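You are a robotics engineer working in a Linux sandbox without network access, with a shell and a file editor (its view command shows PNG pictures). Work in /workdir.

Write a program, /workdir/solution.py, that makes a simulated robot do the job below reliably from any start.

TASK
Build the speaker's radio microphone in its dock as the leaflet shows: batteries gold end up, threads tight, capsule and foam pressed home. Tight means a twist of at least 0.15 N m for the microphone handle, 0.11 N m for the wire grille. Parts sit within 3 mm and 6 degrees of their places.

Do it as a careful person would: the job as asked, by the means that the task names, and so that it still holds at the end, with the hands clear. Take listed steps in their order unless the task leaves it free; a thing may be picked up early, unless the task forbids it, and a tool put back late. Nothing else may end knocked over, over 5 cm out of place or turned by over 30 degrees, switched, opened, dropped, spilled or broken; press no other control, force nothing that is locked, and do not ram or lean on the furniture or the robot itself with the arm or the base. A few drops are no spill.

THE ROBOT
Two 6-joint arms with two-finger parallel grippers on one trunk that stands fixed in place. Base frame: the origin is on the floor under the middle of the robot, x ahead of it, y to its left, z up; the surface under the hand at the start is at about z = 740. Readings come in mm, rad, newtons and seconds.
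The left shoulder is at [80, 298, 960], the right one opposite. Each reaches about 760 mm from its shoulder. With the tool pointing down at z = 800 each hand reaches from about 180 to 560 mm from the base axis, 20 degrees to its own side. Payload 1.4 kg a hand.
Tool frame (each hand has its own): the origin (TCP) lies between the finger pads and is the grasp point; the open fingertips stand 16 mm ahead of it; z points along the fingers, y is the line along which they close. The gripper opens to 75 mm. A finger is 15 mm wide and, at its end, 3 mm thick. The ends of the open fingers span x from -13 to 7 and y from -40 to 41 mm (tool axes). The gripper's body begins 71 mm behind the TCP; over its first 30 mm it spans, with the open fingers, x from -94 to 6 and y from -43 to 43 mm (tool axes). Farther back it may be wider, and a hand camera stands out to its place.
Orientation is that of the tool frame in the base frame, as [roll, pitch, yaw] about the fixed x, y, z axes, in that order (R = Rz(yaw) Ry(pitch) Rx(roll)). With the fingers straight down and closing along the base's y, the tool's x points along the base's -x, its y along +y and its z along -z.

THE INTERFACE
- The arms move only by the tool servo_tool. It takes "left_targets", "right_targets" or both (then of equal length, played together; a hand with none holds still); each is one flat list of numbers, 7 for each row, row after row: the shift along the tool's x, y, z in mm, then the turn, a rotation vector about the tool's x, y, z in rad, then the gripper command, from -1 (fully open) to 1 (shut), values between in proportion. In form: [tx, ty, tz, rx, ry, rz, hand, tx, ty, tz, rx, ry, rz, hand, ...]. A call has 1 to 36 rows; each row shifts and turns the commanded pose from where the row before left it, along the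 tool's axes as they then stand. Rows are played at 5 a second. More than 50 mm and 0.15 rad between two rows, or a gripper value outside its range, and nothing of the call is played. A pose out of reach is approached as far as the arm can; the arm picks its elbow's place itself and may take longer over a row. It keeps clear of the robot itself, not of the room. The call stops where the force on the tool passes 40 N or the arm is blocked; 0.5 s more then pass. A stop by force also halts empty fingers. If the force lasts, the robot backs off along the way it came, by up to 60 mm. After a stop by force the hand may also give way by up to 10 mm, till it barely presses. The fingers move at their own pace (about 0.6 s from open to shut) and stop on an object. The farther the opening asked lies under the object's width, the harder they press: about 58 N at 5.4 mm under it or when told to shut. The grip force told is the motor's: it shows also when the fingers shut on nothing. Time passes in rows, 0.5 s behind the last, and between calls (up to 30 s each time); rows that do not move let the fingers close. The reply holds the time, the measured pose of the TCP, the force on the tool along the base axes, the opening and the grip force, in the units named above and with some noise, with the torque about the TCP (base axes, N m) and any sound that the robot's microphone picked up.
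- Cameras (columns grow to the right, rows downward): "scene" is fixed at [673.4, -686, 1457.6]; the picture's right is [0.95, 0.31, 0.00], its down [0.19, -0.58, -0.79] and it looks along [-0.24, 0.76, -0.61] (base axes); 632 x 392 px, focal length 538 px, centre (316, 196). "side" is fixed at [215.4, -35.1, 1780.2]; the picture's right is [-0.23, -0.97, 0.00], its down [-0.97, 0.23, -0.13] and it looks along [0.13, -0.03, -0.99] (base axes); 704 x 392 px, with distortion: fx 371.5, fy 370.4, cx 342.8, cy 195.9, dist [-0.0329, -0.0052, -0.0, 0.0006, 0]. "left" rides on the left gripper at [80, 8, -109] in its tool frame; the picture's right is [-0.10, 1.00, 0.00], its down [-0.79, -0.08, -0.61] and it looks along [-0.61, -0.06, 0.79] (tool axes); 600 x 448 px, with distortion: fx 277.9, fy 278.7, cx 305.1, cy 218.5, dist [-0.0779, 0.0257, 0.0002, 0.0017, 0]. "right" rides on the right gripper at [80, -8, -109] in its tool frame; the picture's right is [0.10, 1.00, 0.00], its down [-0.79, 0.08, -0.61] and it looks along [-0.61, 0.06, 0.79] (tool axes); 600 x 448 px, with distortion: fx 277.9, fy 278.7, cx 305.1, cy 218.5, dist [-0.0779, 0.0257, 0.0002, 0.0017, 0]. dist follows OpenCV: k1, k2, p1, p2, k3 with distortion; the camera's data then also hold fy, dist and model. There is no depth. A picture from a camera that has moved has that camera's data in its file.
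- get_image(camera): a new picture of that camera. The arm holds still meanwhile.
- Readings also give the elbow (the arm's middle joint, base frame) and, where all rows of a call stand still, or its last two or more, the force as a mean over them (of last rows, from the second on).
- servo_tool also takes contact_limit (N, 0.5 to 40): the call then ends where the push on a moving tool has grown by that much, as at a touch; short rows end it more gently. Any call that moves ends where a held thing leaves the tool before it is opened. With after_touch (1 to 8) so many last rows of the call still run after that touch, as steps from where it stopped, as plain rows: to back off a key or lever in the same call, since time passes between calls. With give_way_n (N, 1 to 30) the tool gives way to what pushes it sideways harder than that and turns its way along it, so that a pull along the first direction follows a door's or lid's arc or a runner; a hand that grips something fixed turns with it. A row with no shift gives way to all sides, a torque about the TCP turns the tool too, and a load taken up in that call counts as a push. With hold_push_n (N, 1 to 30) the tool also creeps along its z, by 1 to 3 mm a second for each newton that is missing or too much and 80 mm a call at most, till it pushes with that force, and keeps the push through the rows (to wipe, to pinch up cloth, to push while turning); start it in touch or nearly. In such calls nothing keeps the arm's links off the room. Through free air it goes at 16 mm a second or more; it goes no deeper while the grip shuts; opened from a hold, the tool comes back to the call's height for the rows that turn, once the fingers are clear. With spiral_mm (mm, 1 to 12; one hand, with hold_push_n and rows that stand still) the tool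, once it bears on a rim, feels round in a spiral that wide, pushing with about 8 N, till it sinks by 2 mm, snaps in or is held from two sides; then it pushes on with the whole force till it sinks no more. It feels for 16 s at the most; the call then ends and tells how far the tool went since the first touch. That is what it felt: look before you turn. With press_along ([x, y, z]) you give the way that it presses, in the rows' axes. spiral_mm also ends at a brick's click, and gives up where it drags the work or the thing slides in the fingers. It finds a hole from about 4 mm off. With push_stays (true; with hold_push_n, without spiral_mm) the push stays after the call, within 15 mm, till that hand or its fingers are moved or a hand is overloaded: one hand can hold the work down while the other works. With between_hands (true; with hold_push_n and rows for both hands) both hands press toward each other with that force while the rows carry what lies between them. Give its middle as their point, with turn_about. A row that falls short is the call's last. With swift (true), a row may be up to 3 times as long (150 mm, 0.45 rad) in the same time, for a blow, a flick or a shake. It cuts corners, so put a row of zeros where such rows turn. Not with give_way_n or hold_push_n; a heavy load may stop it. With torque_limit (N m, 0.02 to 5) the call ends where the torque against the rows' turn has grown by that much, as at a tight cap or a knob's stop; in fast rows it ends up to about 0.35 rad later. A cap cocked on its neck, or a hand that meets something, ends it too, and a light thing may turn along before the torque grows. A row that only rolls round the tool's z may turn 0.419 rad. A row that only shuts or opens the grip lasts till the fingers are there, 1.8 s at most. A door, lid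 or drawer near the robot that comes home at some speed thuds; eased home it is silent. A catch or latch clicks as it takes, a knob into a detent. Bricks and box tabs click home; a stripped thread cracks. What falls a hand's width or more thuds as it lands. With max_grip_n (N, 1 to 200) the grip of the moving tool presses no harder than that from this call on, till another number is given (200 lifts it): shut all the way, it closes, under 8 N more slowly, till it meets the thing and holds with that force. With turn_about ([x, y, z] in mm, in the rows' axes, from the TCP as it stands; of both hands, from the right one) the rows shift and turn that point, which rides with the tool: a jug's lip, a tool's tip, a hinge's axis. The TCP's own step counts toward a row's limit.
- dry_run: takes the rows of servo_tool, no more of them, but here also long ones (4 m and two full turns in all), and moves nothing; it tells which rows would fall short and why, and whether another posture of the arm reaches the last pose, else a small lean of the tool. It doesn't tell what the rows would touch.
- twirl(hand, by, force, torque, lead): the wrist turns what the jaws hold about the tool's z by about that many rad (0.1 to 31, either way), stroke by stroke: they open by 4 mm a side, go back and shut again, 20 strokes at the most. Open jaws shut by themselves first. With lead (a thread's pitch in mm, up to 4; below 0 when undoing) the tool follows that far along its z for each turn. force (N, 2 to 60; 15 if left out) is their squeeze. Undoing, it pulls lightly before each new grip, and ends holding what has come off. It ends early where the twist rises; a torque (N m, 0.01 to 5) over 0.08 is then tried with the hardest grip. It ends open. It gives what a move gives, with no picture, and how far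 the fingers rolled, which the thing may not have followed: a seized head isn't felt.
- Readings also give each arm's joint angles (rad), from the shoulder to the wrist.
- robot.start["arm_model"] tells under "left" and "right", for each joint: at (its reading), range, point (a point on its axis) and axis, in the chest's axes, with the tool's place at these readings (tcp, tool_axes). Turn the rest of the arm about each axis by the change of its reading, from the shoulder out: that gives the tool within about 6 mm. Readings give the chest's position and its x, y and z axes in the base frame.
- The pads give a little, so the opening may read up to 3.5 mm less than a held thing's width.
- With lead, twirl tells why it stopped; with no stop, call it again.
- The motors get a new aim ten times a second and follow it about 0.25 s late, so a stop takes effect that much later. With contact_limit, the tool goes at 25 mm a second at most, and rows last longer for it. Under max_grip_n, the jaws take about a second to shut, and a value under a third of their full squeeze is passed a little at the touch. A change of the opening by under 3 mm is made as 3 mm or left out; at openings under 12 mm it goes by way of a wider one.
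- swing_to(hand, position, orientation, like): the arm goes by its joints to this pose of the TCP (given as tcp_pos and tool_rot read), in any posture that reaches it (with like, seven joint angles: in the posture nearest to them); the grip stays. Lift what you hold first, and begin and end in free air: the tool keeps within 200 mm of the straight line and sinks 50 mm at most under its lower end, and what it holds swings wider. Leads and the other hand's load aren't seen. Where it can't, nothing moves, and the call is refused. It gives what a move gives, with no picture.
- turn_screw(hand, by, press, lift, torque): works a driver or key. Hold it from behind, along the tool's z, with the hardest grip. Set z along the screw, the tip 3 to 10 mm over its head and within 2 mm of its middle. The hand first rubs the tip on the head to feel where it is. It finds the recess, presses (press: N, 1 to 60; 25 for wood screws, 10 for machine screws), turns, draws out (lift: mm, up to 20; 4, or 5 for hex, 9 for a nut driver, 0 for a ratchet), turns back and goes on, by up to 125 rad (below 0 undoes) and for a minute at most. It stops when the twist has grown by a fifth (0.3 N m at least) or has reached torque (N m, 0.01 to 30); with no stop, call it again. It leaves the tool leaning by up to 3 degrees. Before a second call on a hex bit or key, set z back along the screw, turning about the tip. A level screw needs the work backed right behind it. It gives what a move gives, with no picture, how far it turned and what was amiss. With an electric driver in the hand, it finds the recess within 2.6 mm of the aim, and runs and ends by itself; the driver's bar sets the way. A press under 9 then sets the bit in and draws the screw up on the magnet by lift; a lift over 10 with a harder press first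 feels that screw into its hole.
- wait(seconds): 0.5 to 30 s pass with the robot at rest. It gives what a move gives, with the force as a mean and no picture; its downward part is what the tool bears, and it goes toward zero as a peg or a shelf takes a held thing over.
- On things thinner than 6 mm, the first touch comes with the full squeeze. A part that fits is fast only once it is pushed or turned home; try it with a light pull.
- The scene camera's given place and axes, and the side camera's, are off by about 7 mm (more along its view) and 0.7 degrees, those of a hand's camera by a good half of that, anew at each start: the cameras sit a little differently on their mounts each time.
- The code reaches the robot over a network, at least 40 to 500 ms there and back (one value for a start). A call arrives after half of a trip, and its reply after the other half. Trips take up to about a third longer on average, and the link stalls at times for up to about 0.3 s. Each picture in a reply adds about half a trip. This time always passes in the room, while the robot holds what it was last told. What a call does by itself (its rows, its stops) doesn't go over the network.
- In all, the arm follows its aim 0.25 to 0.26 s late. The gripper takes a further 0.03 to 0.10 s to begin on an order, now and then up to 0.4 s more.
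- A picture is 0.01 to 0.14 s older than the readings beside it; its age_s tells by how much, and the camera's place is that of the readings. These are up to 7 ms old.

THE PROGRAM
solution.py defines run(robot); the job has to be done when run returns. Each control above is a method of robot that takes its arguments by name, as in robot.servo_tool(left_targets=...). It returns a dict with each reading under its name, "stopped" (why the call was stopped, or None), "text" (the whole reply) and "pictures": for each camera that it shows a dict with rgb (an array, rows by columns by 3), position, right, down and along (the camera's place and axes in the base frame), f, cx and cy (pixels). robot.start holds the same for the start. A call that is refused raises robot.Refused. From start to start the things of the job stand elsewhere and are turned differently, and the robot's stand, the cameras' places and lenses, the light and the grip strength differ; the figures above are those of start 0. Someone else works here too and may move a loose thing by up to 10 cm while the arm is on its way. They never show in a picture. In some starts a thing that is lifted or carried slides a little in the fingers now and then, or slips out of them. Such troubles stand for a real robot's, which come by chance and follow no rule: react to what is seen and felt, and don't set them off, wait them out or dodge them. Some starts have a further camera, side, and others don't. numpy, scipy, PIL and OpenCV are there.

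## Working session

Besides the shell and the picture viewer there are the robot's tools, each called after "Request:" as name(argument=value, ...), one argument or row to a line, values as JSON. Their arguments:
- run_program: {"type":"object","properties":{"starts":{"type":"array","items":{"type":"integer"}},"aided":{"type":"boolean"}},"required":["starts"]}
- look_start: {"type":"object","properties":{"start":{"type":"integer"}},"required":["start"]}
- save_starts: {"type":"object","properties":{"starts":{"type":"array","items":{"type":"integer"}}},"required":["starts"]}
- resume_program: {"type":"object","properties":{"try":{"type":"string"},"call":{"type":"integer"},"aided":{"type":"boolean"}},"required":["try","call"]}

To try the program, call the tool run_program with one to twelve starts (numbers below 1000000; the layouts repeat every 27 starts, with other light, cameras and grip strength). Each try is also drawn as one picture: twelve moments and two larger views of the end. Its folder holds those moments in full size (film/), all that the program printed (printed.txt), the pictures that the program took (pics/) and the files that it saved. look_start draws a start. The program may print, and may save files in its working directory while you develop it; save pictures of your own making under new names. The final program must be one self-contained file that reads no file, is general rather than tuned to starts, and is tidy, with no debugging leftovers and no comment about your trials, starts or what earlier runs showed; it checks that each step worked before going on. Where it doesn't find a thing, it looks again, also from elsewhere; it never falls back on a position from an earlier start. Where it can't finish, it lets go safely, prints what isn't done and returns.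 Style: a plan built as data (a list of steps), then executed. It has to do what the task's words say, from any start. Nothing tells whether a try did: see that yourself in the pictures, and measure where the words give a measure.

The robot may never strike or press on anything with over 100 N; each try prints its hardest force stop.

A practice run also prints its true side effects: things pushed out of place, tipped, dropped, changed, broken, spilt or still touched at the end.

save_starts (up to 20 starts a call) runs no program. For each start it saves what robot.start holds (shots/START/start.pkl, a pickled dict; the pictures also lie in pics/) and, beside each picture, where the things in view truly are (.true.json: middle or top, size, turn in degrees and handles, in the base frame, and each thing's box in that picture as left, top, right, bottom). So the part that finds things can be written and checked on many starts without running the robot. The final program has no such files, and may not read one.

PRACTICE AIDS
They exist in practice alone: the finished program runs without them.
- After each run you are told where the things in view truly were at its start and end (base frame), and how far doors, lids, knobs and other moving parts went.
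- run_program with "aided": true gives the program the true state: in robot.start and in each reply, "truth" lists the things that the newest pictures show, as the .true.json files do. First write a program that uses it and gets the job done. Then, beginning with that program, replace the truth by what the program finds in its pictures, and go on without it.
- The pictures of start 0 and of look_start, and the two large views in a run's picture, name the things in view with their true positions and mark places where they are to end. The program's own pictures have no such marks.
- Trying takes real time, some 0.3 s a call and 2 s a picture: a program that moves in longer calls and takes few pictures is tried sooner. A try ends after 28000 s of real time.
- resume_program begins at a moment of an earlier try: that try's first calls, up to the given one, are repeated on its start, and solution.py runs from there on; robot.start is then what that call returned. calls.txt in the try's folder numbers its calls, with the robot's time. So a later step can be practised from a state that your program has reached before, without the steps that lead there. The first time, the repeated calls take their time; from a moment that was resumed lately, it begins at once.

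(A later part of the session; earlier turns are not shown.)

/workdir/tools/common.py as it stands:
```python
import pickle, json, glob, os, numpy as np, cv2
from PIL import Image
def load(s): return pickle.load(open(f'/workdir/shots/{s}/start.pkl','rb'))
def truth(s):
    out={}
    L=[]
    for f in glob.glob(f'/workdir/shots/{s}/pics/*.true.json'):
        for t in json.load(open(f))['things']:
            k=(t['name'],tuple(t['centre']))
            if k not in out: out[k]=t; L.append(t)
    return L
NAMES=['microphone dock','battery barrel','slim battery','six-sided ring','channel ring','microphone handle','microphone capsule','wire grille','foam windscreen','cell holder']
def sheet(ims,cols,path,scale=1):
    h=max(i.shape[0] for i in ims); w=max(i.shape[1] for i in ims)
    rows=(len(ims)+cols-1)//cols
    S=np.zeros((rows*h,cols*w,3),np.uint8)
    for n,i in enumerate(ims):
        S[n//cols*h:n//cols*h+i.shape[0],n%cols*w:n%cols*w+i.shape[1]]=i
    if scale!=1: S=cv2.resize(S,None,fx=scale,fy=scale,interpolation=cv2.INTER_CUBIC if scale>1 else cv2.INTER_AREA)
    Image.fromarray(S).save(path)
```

```bash
cd /workdir; cat tools/geo.py tools/fit0.py tools/bafing.py
```

```text
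import numpy as np, cv2
from scipy.spatial.transform import Rotation

def rot(v):
    return cv2.Rodrigues(np.asarray(v, float))[0]
def rotvec(R):
    return Rotation.from_matrix(R).as_rotvec()
def frame(p=(0, 0, 0), R=None):
    T = np.eye(4); T[:3, 3] = p
    if R is not None: T[:3, :3] = R
    return T
def inv(T):
    return frame(-T[:3, :3].T @ T[:3, 3], T[:3, :3].T)
def apply(T, P):
    return np.asarray(P, float) @ T[:3, :3].T + T[:3, 3]
def unit(v):
    return v / (np.linalg.norm(v, axis=-1, keepdims=True) + 1e-12)
def nudge(T, d):
    return frame(T[:3, 3] + d[:3], rot(d[3:]) @ T[:3, :3])

class Convex:
    """A convex solid spanned by a stack of polygons, with its edges and their two faces."""
    def __init__(self, rings, hollow=False):
        V = np.array(rings, float)
        W = np.roll(V, -1, 1)
        side = unit(np.cross(W[1:] - V[:-1], V[1:] - W[:-1]))
        caps = [s * unit(np.cross(r - r.mean(0), np.roll(r, -1, 0) - r.mean(0)).sum(0)) for s, r in ((-1, V[0]), (1, V[-1]))]
        n = V.shape[1]
        self.normals = np.vstack([side.reshape(-1, 3), caps])
        self.offsets = (self.normals * np.vstack([V[:-1].reshape(-1, 3), V[0, 0], V[-1, 0]])).sum(1)
        self.points = V.reshape(-1, 3)
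        wall = -side if hollow else side
        faces = np.concatenate([np.tile(caps[0], (1, n, 1)), wall, np.tile(caps[1], (1, n, 1))])
        parts = [(V, W, faces[:-1], faces[1:]), (V[:-1], V[1:], wall, np.roll(wall, 1, 1))]
        self.edges = np.concatenate([np.stack(p, 2).reshape(-1, 4, 3) for p in parts])

    def span(self, eye, rays, margin):
        a = self.offsets + margin - self.normals @ eye
        b = rays @ self.normals.T
        t = a / np.where(np.abs(b) < 1e-9, 1e-9, b)
        return (np.maximum(np.where(b < 0, t, 0).max(1), 0), np.minimum(np.where(b >= 0, t, 1).min(1), 1))

def lathe(profile, n=40, at=(0, 0), phase=0., hollow=False):
    a = phase + np.arange(n) * 2 * np.pi / n
    k = 1 + (np.pi / n) ** 2 / 3 * (n > 8)
    return Convex([np.c_[at[0] + k * r * np.cos(a), at[1] + k * r * np.sin(a), np.full(n, z)] for r, z in profile], hollow)
def block(w, d, z0, z1, at=(0, 0), hollow=False):
    c = np.array([[-w, -d], [w, -d], [w, d], [-w, d]]) / 2 + at
    return Convex([np.c_[c, np.full(4, z)] for z in (z0, z1)], hollow)
def dome(r, z0, h, a0=0, n=7):
    return [(max(r * np.cos(a), .3), z0 + h * np.sin(a)) for a in np.radians(np.linspace(a0, 90, n))]

class Shape:
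    def __init__(self, solids, holes=(), lines=()):
        self.solids, self.holes = solids, holes
        self.edges = np.concatenate([c.edges for c in (*solids, *holes)] + list(lines))
        self.sharp = (self.edges[:, 2] * self.edges[:, 3]).sum(1) < .8
        self.points = np.vstack([c.points for c in solids])
        self.height = self.points[:, 2].max()
        self.radius = np.hypot(*self.points[:, :2].T).max()

    def hides(self, eye, P, margin=-.05):
        rays = P - eye
        depth = np.zeros(len(P))
        gaps = [h.span(eye, rays, -margin) for h in self.holes]
        for solid in self.solids:
            a, b = solid.span(eye, rays, margin)
            depth += np.maximum(b - a, 0)
            for c, d in gaps:
                depth -= np.maximum(np.minimum(b, d) - np.maximum(a, c), 0)
        return depth * np.linalg.norm(rays, axis=1) > .3

    def outline(self, eye, step):
        """Visible edge points about `step` mm apart: edge index, place along it, whether a contour."""
        A, B, n1, n2 = self.edges.transpose(1, 0, 2)
        f1, f2 = ((eye - A) * n1).sum(1) > 0, ((eye - A) * n2).sum(1) > 0
        idx = np.flatnonzero((f1 != f2) | (self.sharp & f1))
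        view = unit((A + B)[idx] / 2 - eye)
        run = np.r_[0, np.cumsum(np.linalg.norm(np.cross((B - A)[idx], view), axis=1))]
        s = np.arange(step / 2, run[-1], step)
        k = np.searchsorted(run, s) - 1
        t = (s - run[k]) / (run[k + 1] - run[k])
        idx = idx[k]
        keep = ~self.hides(eye, A[idx] + t[:, None] * (B - A)[idx])
        return idx[keep], t[keep], (f1 != f2)[idx[keep]]

    def at(self, idx, t):
        A, B = self.edges[idx, 0], self.edges[idx, 1]
        return A + t[:, None] * (B - A), unit(B - A)

OPPONENT = np.array([[.4, .4, .4], [.85, -.85, 0], [.5, .5, -1]], np.float32)
class Picture:
    def __init__(self, d):
        self.rgb = d['rgb']
        self.f = np.array([d['f'], d.get('fy', d['f'])]); self.c = np.array([d['cx'], d['cy']])
        self.dist = np.array(d.get('dist', np.zeros(5)), float)
        self.given = frame(d['position'], Rotation.from_matrix(np.array([d['right'], d['down'], d['along']]).T).as_matrix())
        self.opp = cv2.GaussianBlur(self.rgb.astype(np.float32) @ OPPONENT.T, (0, 0), .7)
        self.size = np.array(self.rgb.shape[1::-1])
    def pixel(self, X):
        z = np.maximum(X[..., 2], 1.)
        x, y = X[..., 0] / z, X[..., 1] / z
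        k1, k2, p1, p2, k3 = self.dist
        r = np.minimum(x * x + y * y, 3.)
        d = 1 + r * (k1 + r * (k2 + r * k3))
        return np.stack([x * d + 2 * p1 * x * y + p2 * (r + 2 * x * x), y * d + p1 * (r + 2 * y * y) + 2 * p2 * x * y], -1) * self.f + self.c - OFF
    def inside(self, uv, rim=3):
        return ((uv > rim) & (uv < self.size - 1 - rim)).all(-1)
    def sample(self, image, uv):
        uv = uv.astype(np.float32)
        return cv2.remap(image, uv[..., 0], uv[..., 1], cv2.INTER_LINEAR, borderMode=cv2.BORDER_REPLICATE)
    def across(self, X, D):
        uv = self.pixel(X)
        t = unit(self.pixel(X + .1 * D) - uv)
        return uv, np.c_[-t[:, 1], t[:, 0]]
    def find_edges(self, uv, n, reach):
        """Along each normal, the offset in px of the most telling colour step and its strength."""
        s = np.arange(-reach - 1.5, reach + 1.51, .5)
        line = uv[:, None] + s[:, None] * n[:, None]
        t = np.c_[n[:, 1], -n[:, 0]][:, None]
        prof = sum(self.sample(self.opp, line + k * t) for k in (-1, 0, 1)) / 3
        g = np.linalg.norm(prof[:, 2:] - prof[:, :-2], axis=2)
        s = s[1:-1]
        peak = (g[:, 1:-1] >= g[:, :-2]) & (g[:, 1:-1] > g[:, 2:])
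        merit = np.sqrt(g[:, 1:-1]) * peak * np.exp(-.5 * (s[1:-1] / (.6 * reach)) ** 2)
        k = merit.argmax(1) + 1
        i = np.arange(len(k))
        a, b, c = g[i, k - 1], g[i, k], g[i, k + 1]
        return s[k] + .25 * np.clip((a - c) / np.minimum(a - 2 * b + c, -1e-6), -1, 1), b * (merit.max(1) > 0)
    def edge_maps(self):
        if not hasattr(self, 'maps'):
            gx, gy = (cv2.Sobel(self.opp, -1, *o, scale=.125) for o in ((1, 0), (0, 1)))
            xx, xy, yy = (gx * gx).sum(2), (gx * gy).sum(2), (gy * gy).sum(2)
            total = xx + yy
            maps = []
            for a in np.arange(12) * np.pi / 12:
                e = np.cos(a) ** 2 * xx + np.sin(2 * a) * xy + np.sin(a) ** 2 * yy
                maps.append(np.maximum(e / (total + 1e-6), 0) ** 4 * np.sqrt(total / (total + 36)))
            self.maps = np.array(maps, np.float32)
        return self.maps
    def shift_scores(self, uv, n, reach):
        maps = self.edge_maps()
        o = np.round(np.arctan2(n[:, 1], n[:, 0]) * 12 / np.pi).astype(int) % 12
        s = np.arange(-reach, reach + 1)
        u = np.clip(np.round(uv[:, :1]).astype(int) + s, 0, self.size[0] - 1)
        v = np.clip(np.round(uv[:, 1:]).astype(int) + s, 0, self.size[1] - 1)
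        return maps[o[:, None, None], v[:, :, None], u[:, None, :]].mean(0)
OFF = 0.5

DIM = dict(
 dock=dict(R=55.91, z1=12.31, r2=54.38, z2=14.12, r3=34.17, z3=18.24, r4=29.32, H=29.87, w=24.43, d=16.22),
 barrel=dict(w=23.14, d=14.99, z1=16.28, r1=13.04, z15=21.39, R=17.73, z2=65.63, r=16.52, H=76.58, b=6.99, s=7.96),
 battery=dict(R=6.78, z1=34.76, H=48.51),
 hexring=dict(R=25.28, r=15.98, H=8.34),
 ring=dict(R=19.86, r=16.11, H=7.73),
 handle=dict(R0=18.90, R=19.51, z1=78.13, r=15.37, H=104.47, b=6.04),
 capsule=dict(r=5.83, z1=8.20, R=10.99, H=31),
 grille=dict(r=18.27, z1=12.36, R=23.67, zc=28.93, h=24.02),
 foam=dict(R0=29.07, R=29.35, z1=22.95, h=24.77),
 cells=dict(w=150.00, d=59.99, H=25.97),
 stand=dict(w=43.59, d=43.69, H=15.31, b=6.29),
)
def band(r, z):
    e = lathe([(r, z), (r, z + 1)]).edges[:40].copy()
    e[:, 2] = e[:, 3]; e[:, 3] *= .5
    return e
def make(name, d=None):
    d = type('D', (), d or DIM[name])
    H = dict(hollow=True)
    if name == 'dock': return Shape([lathe([(d.R, 0), (d.R, d.z1), (d.r2, d.z2), (d.r3, d.z3)], 56), lathe([(d.r3, d.z3), (d.r4, d.H)])], [block(d.w, d.d, 12, d.H, **H)])
    if name == 'barrel': return Shape([block(d.w, d.d, 0, d.z1), lathe([(d.r1, d.z1), (d.R, d.z15), (d.R, d.z2)]), lathe([(d.r, d.z2), (d.r, d.H)])], [lathe([(d.b, 40), (d.b, d.H)], 24, (s * d.s, 0), **H) for s in (-1, 1)])
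    if name == 'battery': return Shape([lathe([(d.R, 0), (d.R, d.H)])], lines=[band(d.R, d.z1)])
    if name == 'hexring': return Shape([lathe([(d.R, 0), (d.R, d.H)], 6, phase=np.pi / 6)], [lathe([(d.r, 0), (d.r, d.H)], **H)])
    if name == 'ring': return Shape([lathe([(d.R, 0), (d.R, d.H)])], [lathe([(d.r, 0), (d.r, d.H)], **H)])
    if name == 'handle': return Shape([lathe([(d.R0, 0), (d.R, d.z1)]), lathe([(d.r, d.z1), (d.r, d.H)])], [lathe([(d.b, 95), (d.b, d.H)], 24, **H)])
    if name == 'capsule': return Shape([lathe([(d.r, 0), (d.r, d.z1)]), lathe([(d.R, d.z1), (d.R, d.H)])])
    if name == 'grille': return Shape([lathe([(d.r, 0), (d.r, d.z1)]), lathe([(d.r, d.z1)] + dome(d.R, d.zc, d.h, n=9), 32)])
    if name == 'foam': return Shape([lathe([(d.R0, 0)] + dome(d.R, d.z1, d.h, n=9), 32)])
    if name == 'cells': return Shape([block(d.w, d.d, 0, d.H)])
    if name == 'stand': return Shape([block(d.w, d.d, 0, d.H)], [lathe([(d.b, 5), (d.b, d.H)], 24, **H)])
LONG = {'microphone dock': 'dock', 'battery barrel': 'barrel', 'slim battery': 'battery', 'six-sided ring': 'hexring', 'channel ring': 'ring', 'microphone handle': 'handle', 'microphone capsule': 'capsule', 'wire grille': 'grille', 'foam windscreen': 'foam', 'cell holder': 'cells', 'capsule holder': 'stand'}
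import sys,pickle; sys.path.insert(0,'/workdir/tools')
from geo import *; from common import *; import geo
from kin import Rx,Ry,Rz,pose
SH={n:make(n) for n in DIM}
def tpose(t,flip=0):
    n=LONG[t['name']]; h=t['size'][2]
    if t['tilt']<45: return n,frame([t['centre'][0],t['centre'][1],t['foot_top_z'][0]],Rz(t['yaw']))
    R=Rz(t['yaw']+180*flip)@Ry(90); c=np.array(t['centre'],float); c[2]=740+SH[n].radius
    return n,frame(c-R[:,2]*SH[n].height/2,R)
GM=np.zeros((448,600),np.uint8)
def gmask(h):
    m=np.zeros((448,600),np.uint8)
    P={'left':[(243,170),(255,195),(255,330),(375,330),(372,165),(395,160),(545,305),(520,448),(150,448),(120,305)],
       'right':[(237,165),(245,180),(240,320),(370,320),(368,180),(395,180),(520,325),(470,448),(130,448),(80,330)]}[h]
    cv2.fillPoly(m,[np.array(P)],1); m[295:,130:500]=1
    return cv2.dilate(m,np.ones((13,13),np.uint8))>0
def points(pic,C,objs,k,mask=None,step=2.5):
    n,T=objs[k]; S=SH[n]; M=inv(C)@T; eye=inv(M)[:3,3]
    mid=apply(M,[0,0,S.height/2])
    if mid[2]<40 or not pic.inside(pic.pixel(mid),-40): return None
    idx,t,con=S.outline(eye,step*mid[2]/pic.f[0])
    P,D=S.at(idx,t); X=apply(M,P); uv,nn=pic.across(X,D@M[:3,:3].T)
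    ok=pic.inside(uv)
    if mask is not None: ok&=~mask[np.clip(uv[:,1].astype(int),0,447),np.clip(uv[:,0].astype(int),0,599)]
    Pw=apply(T,P)
    for j,(m,U) in enumerate(objs):
        if j!=k and ok.any(): Ui=inv(U); ok&=~SH[m].hides(apply(Ui,C[:3,3]),apply(Ui,Pw),1.5)
    if ok.sum()<8: return None
    return dict(idx=idx[ok],t=t[ok],con=con[ok],uv=uv[ok],n=nn[ok],Pw=Pw[ok],X=X[ok])
def jac(pic,X,n):
    return np.stack([((pic.pixel(X+d)-pic.pixel(X-d))*n).sum(1)/.2 for d in np.eye(3)*.1],1)
def fitcam(pic,C,objs,mask,coarse=True):
    if coarse:
        best=None
        for roll in np.radians(np.arange(-6,6.1,1.5)):
            for rep in range(2):
                C1=C@frame(R=rot([0,0,roll])) if rep==0 else C1
                ps=[p for p in (points(pic,C1,objs,k,mask,6) for k in range(len(objs))) if p]
                if not ps: break
                rc=36 if rep==0 else 8
                uv=np.vstack([p['uv'] for p in ps]); sc=cv2.GaussianBlur(pic.shift_scores(uv,np.vstack([p['n'] for p in ps]),rc),(0,0),1.5)
                v,u=np.unravel_index(sc.argmax(),sc.shape)
                a=unit(np.r_[(uv.mean(0)-pic.c)/pic.f,1]); b=unit(np.r_[(uv.mean(0)+[u-rc,v-rc]-pic.c)/pic.f,1])
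                C1=C1@frame(R=rot(np.cross(b,a)))
            if ps and (best is None or sc.max()>best[0]): best=sc.max(),C1
        if best is None: return None
        C=best[1]
    for reach in ((8,8,6,6,4,4,3,3,2,2) if coarse else (3,2,2)):
        ps=[p for p in (points(pic,C,objs,k,mask) for k in range(len(objs))) if p]
        if not ps: return None
        uv,n,X,Pw=(np.vstack([p[k] for p in ps]) for k in ('uv','n','X','Pw'))
        r,g=pic.find_edges(uv,n,reach)
        A=jac(pic,X,n)@C[:3,:3].T; Jm=-np.c_[A,np.cross(Pw-C[:3,3],A)]
        d=np.zeros(6)
        for _ in range(5):
            w=g**2/(g**2+25)/(1+((r-Jm@d)/(.2*reach))**2)
            H=Jm.T@(Jm*w[:,None])+np.diag([.3,.3,.3,3000,3000,3000])
            d=np.linalg.solve(H,Jm.T@(w*r))
        C=nudge(C,d)
    return C,np.mean((np.abs(r)<.8)&(g>3)),len(r),H
def draw(pic,C,objs,mask,s=3):
    im=cv2.resize((255*(pic.rgb/255.)**.7).astype(np.uint8),None,fx=s,fy=s,interpolation=cv2.INTER_CUBIC)
    for k in range(len(objs)):
        p=points(pic,C,objs,k,mask)
        if p:
            for u in p['uv']: cv2.circle(im,tuple(np.round((u+.5)*s-.5).astype(int)),1,(255,0,255),-1)
    return im
if __name__=='__main__':
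    np.set_printoptions(precision=1,suppress=True,linewidth=170)
    L=pickle.load(open('runs/005_start0/log.pkl','rb'))
    T=[t for t in L[-1]['truth']+L[22]['truth'] if t['name'] in LONG]; T=list({(t['name'],tuple(t['centre'])):t for t in T}.values())
    objs=[tpose(t) for t in T]; print([o[0] for o in objs])
    out=[];ims=[]
    for i,e in enumerate(L):
        if e['tag'] in('leaflet',''): continue
        pic=Picture(e['pic']); m=gmask(e['cam']); r=fitcam(pic,pic.given,objs,m)
        if r is None: continue
        C=r[0]; out.append((i,C)); p,R=pose(e['r'],e['cam']); E=C@inv(pic.given)
        print(i,e['cam'],round(r[1],2),r[2],'tcp err',apply(E,p)-p,'rot',np.degrees(rotvec(E[:3,:3])),'in tool',np.degrees(R.T@rotvec(E[:3,:3])))
        if i in (3,7,15,21): ims.append(draw(pic,C,objs,m)[:750])
    pickle.dump((objs,out),open('view/cams.pkl','wb')); sheet(ims[:2],1,'view/a.png')
import sys; sys.path.insert(0,'/workdir/tools')
from fit0 import *
np.set_printoptions(precision=2,suppress=True,linewidth=170)
MOUNT={'left':frame([80.2,8,-109.4],rot([-0.4963,-0.5472,1.6014])),'right':frame([80.2,-7.9,-108.4],rot([-0.5334,-0.4836,1.4152]))}
FD=dict(z0=15,z1=-13,xn0=4,xn1=4,xn2=4,xf0=-6,xf1=-27,xf2=-58,y0=0,y1=0,y2=0,t0=3,t1=7.3,t2=23)
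def finger(d,s):
    L=[(-50,d['xn2'],d['xf2'],d['y2'],d['t2']),(d['z1'],d['xn1'],d['xf1'],d['y1'],d['t1']),(d['z0'],d['xn0'],d['xf0'],d['y0'],d['t0'])]
    R=[np.array([[xf,s*y,z],[xn,s*y,z],[xn,s*t,z],[xf,s*t,z]])[::s] for z,xn,xf,y,t in L]
    return Shape([Convex(R[:2]),Convex(R[1:])])
def fpoints(pic,C,F,w):
    out=[]
    for s in (-1,1):
        T=frame([0,s*w/2,0]); M=inv(C)@T; S=F[s]
        idx,t,con=S.outline(inv(M)[:3,3],1.)
        P,D=S.at(idx,t); ok=con&(P[:,2]>-38)&((np.abs(D[:,2])>.1)|(P[:,2]>0))
        X=apply(M,P[ok]); uv,n=pic.across(X,D[ok]@M[:3,:3].T)
        out.append(dict(s=s,idx=idx[ok],t=t[ok],X=X,uv=uv,n=n,Pw=apply(T,P[ok])))
    return out
if __name__=='__main__':
    groups=[]
    for s in range(40):
        if s in (5,12,22): continue
        for h in MOUNT: st=load(s); groups.append([h,MOUNT[h],[(Picture(st['pictures'][h]),st[h+'_gripper_width'])],s])
    for s in (5,12,22):
        L=pickle.load(open(f'runs/006_start{s}/log.pkl','rb'))
        for h in MOUNT: groups.append([h,MOUNT[h],[(Picture(e['pic']),e['r'][h+'_gripper_width']) for e in L if e['cam']==h][::3],s])
    F={s:finger(FD,s) for s in (-1,1)}
    for G in groups:
        pic,w=G[2][0]; best=None
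        for dz in (-8,-4,0,4,8):
            C=G[1]@frame([0,0,dz]); ps=fpoints(pic,C,F,w)
            sc=cv2.GaussianBlur(pic.shift_scores(np.vstack([p['uv'] for p in ps]),np.vstack([p['n'] for p in ps]),24),(0,0),1.5); v,u=np.unravel_index(sc.argmax(),sc.shape)
            if best is None or sc.max()>best[0]: best=sc.max(),C@frame([-(u-24)*.41,-(v-24)*.41,0])
        G[1]=best[1]; del pic.maps
    keys=list(FD); F0=dict(FD); nk=len(keys)
    for reach in (8,6,6,4,4,3,3,2,2,2,2):
        F={s:finger(FD,s) for s in (-1,1)}; PF={k:{s:finger({**FD,k:FD[k]+.02},s) for s in (-1,1)} for k in keys}
        N=nk+6*len(groups); H=np.zeros((N,N)); b=np.zeros(N); res=[]
        H[:nk,:nk]+=np.eye(nk); b[:nk]+=[F0[k]-FD[k] for k in keys]
        for gi,(h,C,pics,_) in enumerate(groups):
            ix=np.r_[np.arange(nk),nk+6*gi+np.arange(6)]; wp=10/np.array([2.5]*3+[.005]*3)**2
            H[ix[nk:],ix[nk:]]+=wp; b[ix[nk:]]+=wp*np.r_[MOUNT[h][:3,3]-C[:3,3],rotvec(MOUNT[h][:3,:3]@C[:3,:3].T)]
            for pic,w in pics:
                for p in fpoints(pic,C,F,w):
                    r,g=pic.find_edges(p['uv'],p['n'],reach); ww=g**2/(g**2+25)/(1+(r/(.2*reach))**2)*4
                    A=jac(pic,p['X'],p['n'])@C[:3,:3].T; P0=F[p['s']].at(p['idx'],p['t'])[0]
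                    Jm=np.c_[np.stack([((PF[k][p['s']].at(p['idx'],p['t'])[0]-P0)*A).sum(1)/.02 for k in keys],1),-A,-np.cross(p['Pw']-C[:3,3],A)]
                    H[np.ix_(ix,ix)]+=Jm.T@(Jm*ww[:,None]); b[ix]+=Jm.T@(ww*r); res.append(r[g>5])
        d=np.linalg.solve(H,b)
        for i,k in enumerate(keys): FD[k]+=d[i]
        for gi,G in enumerate(groups): G[1]=nudge(G[1],d[nk+6*gi:][:6])
        print(round(float(np.median(np.abs(np.concatenate(res)))),3),end=' ')
    print({k:round(float(v),2) for k,v in FD.items()})
    for h in MOUNT:
        E=np.array([np.r_[(inv(MOUNT[h])@G[1])[:3,3],np.degrees(rotvec((inv(MOUNT[h])@G[1])[:3,:3]))] for G in groups if G[0]==h]); print(h,E.mean(0),E.std(0),np.abs(E).max(0)); print(E[-3:])
    pickle.dump((FD,{(G[3],G[0]):G[1] for G in groups}),open('view/fing.pkl','wb'))
    F={s:finger(FD,s) for s in (-1,1)}; ims=[]
    for G,k in ((groups[-3],0),(groups[-3],5),(groups[-4],3),(groups[7],0)):
        pic,w=G[2][k]; im=cv2.resize((255*(pic.rgb/255.)**.65).astype(np.uint8),None,fx=3,fy=3,interpolation=cv2.INTER_CUBIC)
        for p in fpoints(pic,G[1],F,w):
            for u in p['uv']: cv2.circle(im,tuple(np.round(u*3+1).astype(int)),1,(255,0,255),-1)
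        ims.append(im[500:850,540:1320])
    sheet(ims,2,'view/a.png')
```

View /workdir/start0/pics/000_scene.png

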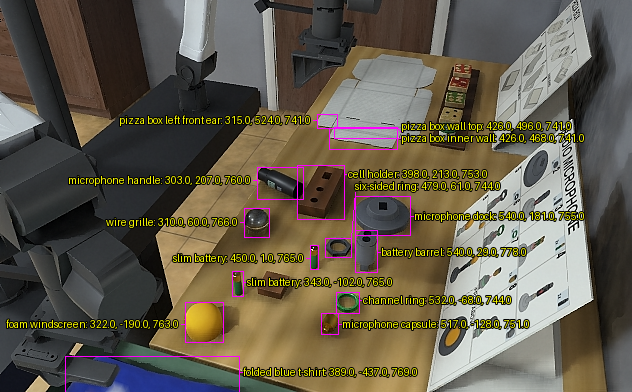

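```bash
cd /workdir; cat > /tmp/a.py <<'E'
import sys; sys.path.insert(0,'/workdir/tools')
from common import *
for s in range(27):
    T=truth(s); o=[]
    for n in ['microphone dock','battery barrel','slim battery','microphone handle','six-sided ring','channel ring','microphone capsule','wire grille','foam windscreen']:
        o.append(n.split()[-1][:3]+' '+' '.join('(%d,%d%s)'%(t['centre'][0],t['centre'][1],(',%d°'%t['yaw'] if n in('microphone handle','microphone capsule') else '')) for t in T if t['name']==n))
    print(s,'side' if 'side' in load(s)['pictures'] else '    ',' '.join(o))
import json
print([t for t in truth(0) if 'dock' in t['name'] or 'holder' in t['name']])
E
python3 /tmp/a.py; cat runs/005_start0/printed.txt | head -20; ls runs/005_start0
```

```text
0 side doc (540,181) bar (540,29) bat (343,-102) (450,1) han (303,207,-19°) rin (479,61) rin (532,-68) cap (517,-128,-98°) gri (310,60) win (322,-190)
1 side doc (669,-142) bar (555,180) bat (394,-258) (550,-275) han (438,-104,70°) rin (649,67) rin (514,-145) cap (419,59,176°) gri (496,-307) win (681,-325)
2 side doc (537,32) bar (578,260) bat (567,140) (375,132) han (403,45,26°) rin (522,-103) rin (397,-170) cap (652,73,-160°) gri (376,-88) win (625,-82)
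3 side doc (453,-104) bar (524,99) bat (306,-145) (333,187) han (318,-66,19°) rin (552,178) rin (614,73) cap (510,30,-73°) gri (621,-174) win (495,-268)
4 side doc (445,105) bar (373,247) bat (241,347) (311,23) han (485,281,-6°) rin (283,88) rin (214,172) cap (388,-64,21°) gri (551,-174) win (215,-20)
5 side doc (400,-102) bar (321,184) bat (603,69) (479,49) han (573,-63,55°) rin (545,180) rin (601,-130) cap (549,58,-102°) gri (547,-209) win (559,-335)
6 side doc (397,-2) bar (365,113) bat (693,106) (563,242) han (563,149,142°) rin (540,-128) rin (608,-28) cap (363,-134,5°) gri (542,1) win (385,-228)
7 side doc (401,-74) bar (449,33) bat (486,-16) (513,-109) han (512,143,10°) rin (266,21) rin (580,-123) cap (250,-95,-87°) gri (274,-296) win (484,-220)
8 side doc (412,84) bar (510,72) bat (332,-41) (498,226) han (413,411,168°) rin (571,331) rin (627,-7) cap (604,-75,-109°) gri (391,-129) win (594,79)
9 side doc (478,-66) bar (331,242) bat (437,-189) (568,-75) han (476,194,-67°) rin (528,63) rin (307,-12) cap (590,-159,86°) gri (303,-272) win (475,-286)
10 side doc (425,305) bar (205,133) bat (350,70) (248,-79) han (410,-97,178°) rin (449,149) rin (339,22) cap (232,-34,65°) gri (461,-20) win (271,-176)
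11 side doc (527,61) bar (471,237) bat (313,234) (312,175) han (354,59,-26°) rin (492,329) rin (575,-56) cap (638,-224,-116°) gri (480,-125) win (615,-132)
12 side doc (342,-58) bar (311,130) bat (483,-138) (520,-113) han (343,207,-171°) rin (551,45) rin (472,53) cap (475,-209,-87°) gri (464,-45) win (466,-271)
13 side doc (436,36) bar (544,294) bat (421,-84) (459,160) han (289,28,134°) rin (519,165) rin (569,72) cap (419,-183,4°) gri (359,-166) win (557,-78)
14 side doc (428,79) bar (264,299) bat (328,88) (520,209) han (253,205,-56°) rin (568,48) rin (444,208) cap (253,78,48°) gri (538,-42) win (364,-127)
15 side doc (512,185) bar (412,172) bat (290,81) (518,-125) han (307,142,-180°) rin (570,314) rin (397,79) cap (474,53,159°) gri (361,-106) win (256,16)
16 side doc (402,-94) bar (198,-29) bat (522,-6) (232,73) han (440,183,-128°) rin (446,54) rin (412,-331) cap (501,-88,-113°) gri (266,-120) win (495,-253)
17 side doc (431,7) bar (390,184) bat (394,295) (252,0) han (254,-71,7°) rin (530,-154) rin (311,-303) cap (420,-277,145°) gri (370,-150) win (506,-254)
18 side doc (423,-42) bar (474,227) bat (376,194) (332,195) han (211,166,14°) rin (418,116) rin (381,-188) cap (406,-269,71°) gri (255,-59) win (318,-277)
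19 side doc (529,-2) bar (380,-10) bat (505,248) (628,52) han (529,120,-114°) rin (319,235) rin (562,-253) cap (436,-14,-121°) gri (645,-41) win (320,-134)
20 side doc (435,-2) bar (197,308) bat (316,57) (240,-33) han (434,156,-60°) rin (216,35) rin (524,161) cap (392,-133,-175°) gri (475,-122) win (272,-206)
21 side doc (379,42) bar (607,252) bat (421,361) (552,226) han (522,125,90°) rin (623,31) rin (529,-135) cap (571,23,179°) gri (318,-119) win (504,-1)
22 side doc (384,-56) bar (543,89) bat (253,39) (429,73) han (535,-32,99°) rin (314,277) rin (577,-224) cap (279,-49,-45°) gri (490,-260) win (485,-176)
23 side doc (385,-111) bar (315,93) bat (297,36) (376,178) han (534,10,-63°) rin (507,139) rin (519,-59) cap (534,-244,-26°) gri (557,-130) win (385,-299)
24 side doc (238,-2) bar (453,15) bat (499,-13) (379,-236) han (383,237,77°) rin (472,120) rin (598,-239) cap (208,122,138°) gri (202,-175) win (449,-112)
25 side doc (637,71) bar (641,229) bat (356,-40) (387,12) han (531,124,91°) rin (487,257) rin (572,-198) cap (376,-161,-6°) gri (476,-88) win (482,-254)
26 side doc (531,158) bar (461,275) bat (486,-38) (468,323) han (524,-119,-89°) rin (313,176) rin (321,-82) cap (428,-176,-125°) gri (363,64) win (330,-169)
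[{'name': 'microphone dock', 'centre': [540.0, 181.0, 755.0], 'size': [112.0, 112.0, 30.0], 'yaw': -76.0, 'tilt': 0, 'foot_top_z': [740.0, 770.0], 'box': [224, 131, 264, 170]}, {'name': 'cell holder', 'centre': [398.0, 213.0, 753.0], 'size': [150.0, 60.0, 26.0], 'yaw': -90.0, 'tilt': 0, 'foot_top_z': [740.0, 766.0], 'box': [212, 183, 271, 217]}]
skip microphone dock 0
skip microphone dock 0
skip six-sided ring 0
skip six-sided ring 0
skip battery barrel 0
skip battery barrel 0
skip microphone capsule 0
skip microphone capsule 0
skip microphone capsule 0
skip channel ring 0
calls.txt
film
film.png
log.pkl
pics
printed.txt
solution.py
```

```bash
cd /workdir; ls -la view | head -50; cat > /tmp/a.py <<'E'
import sys; sys.path.insert(0,'/workdir/tools')
from common import *
L=pickle.load(open('runs/005_start0/log.pkl','rb'))
ims=[e['pic']['rgb'] for e in L if e['tag']=='leaflet']
print(len(ims))
sheet([i[:300] for i in ims],1,'view/a.png',2)
E
python3 /tmp/a.py
```

```text
total 25156
drwxr-xr-x 2 agent agent    4096 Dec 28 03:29 .
drwxr-xr-x 8 agent agent    4096 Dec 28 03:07 ..
-rw-r--r-- 1 agent agent  833902 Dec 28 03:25 a.png
-rw-r--r-- 1 agent agent   43591 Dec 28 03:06 all.txt
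-rw-r--r-- 1 agent agent  735359 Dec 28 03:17 b.png
-rw-r--r-- 1 agent agent 2460110 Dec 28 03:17 c.png
-rw-r--r-- 1 agent agent 1227235 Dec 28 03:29 cal1.pkl
-rw-r--r-- 1 agent agent    6104 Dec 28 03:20 cams.pkl
-rw-r--r-- 1 agent agent   13772 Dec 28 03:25 fing.pkl
-rw-r--r-- 1 agent agent 3355041 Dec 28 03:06 sc0.png
-rw-r--r-- 1 agent agent 3153930 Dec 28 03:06 sc1.png
-rw-r--r-- 1 agent agent 3371558 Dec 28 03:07 sc2.png
-rw-r--r-- 1 agent agent 3646918 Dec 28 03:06 si0.png
-rw-r--r-- 1 agent agent 3466385 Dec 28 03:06 si1.png
-rw-r--r-- 1 agent agent 3404052 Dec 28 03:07 si2.png
6
```

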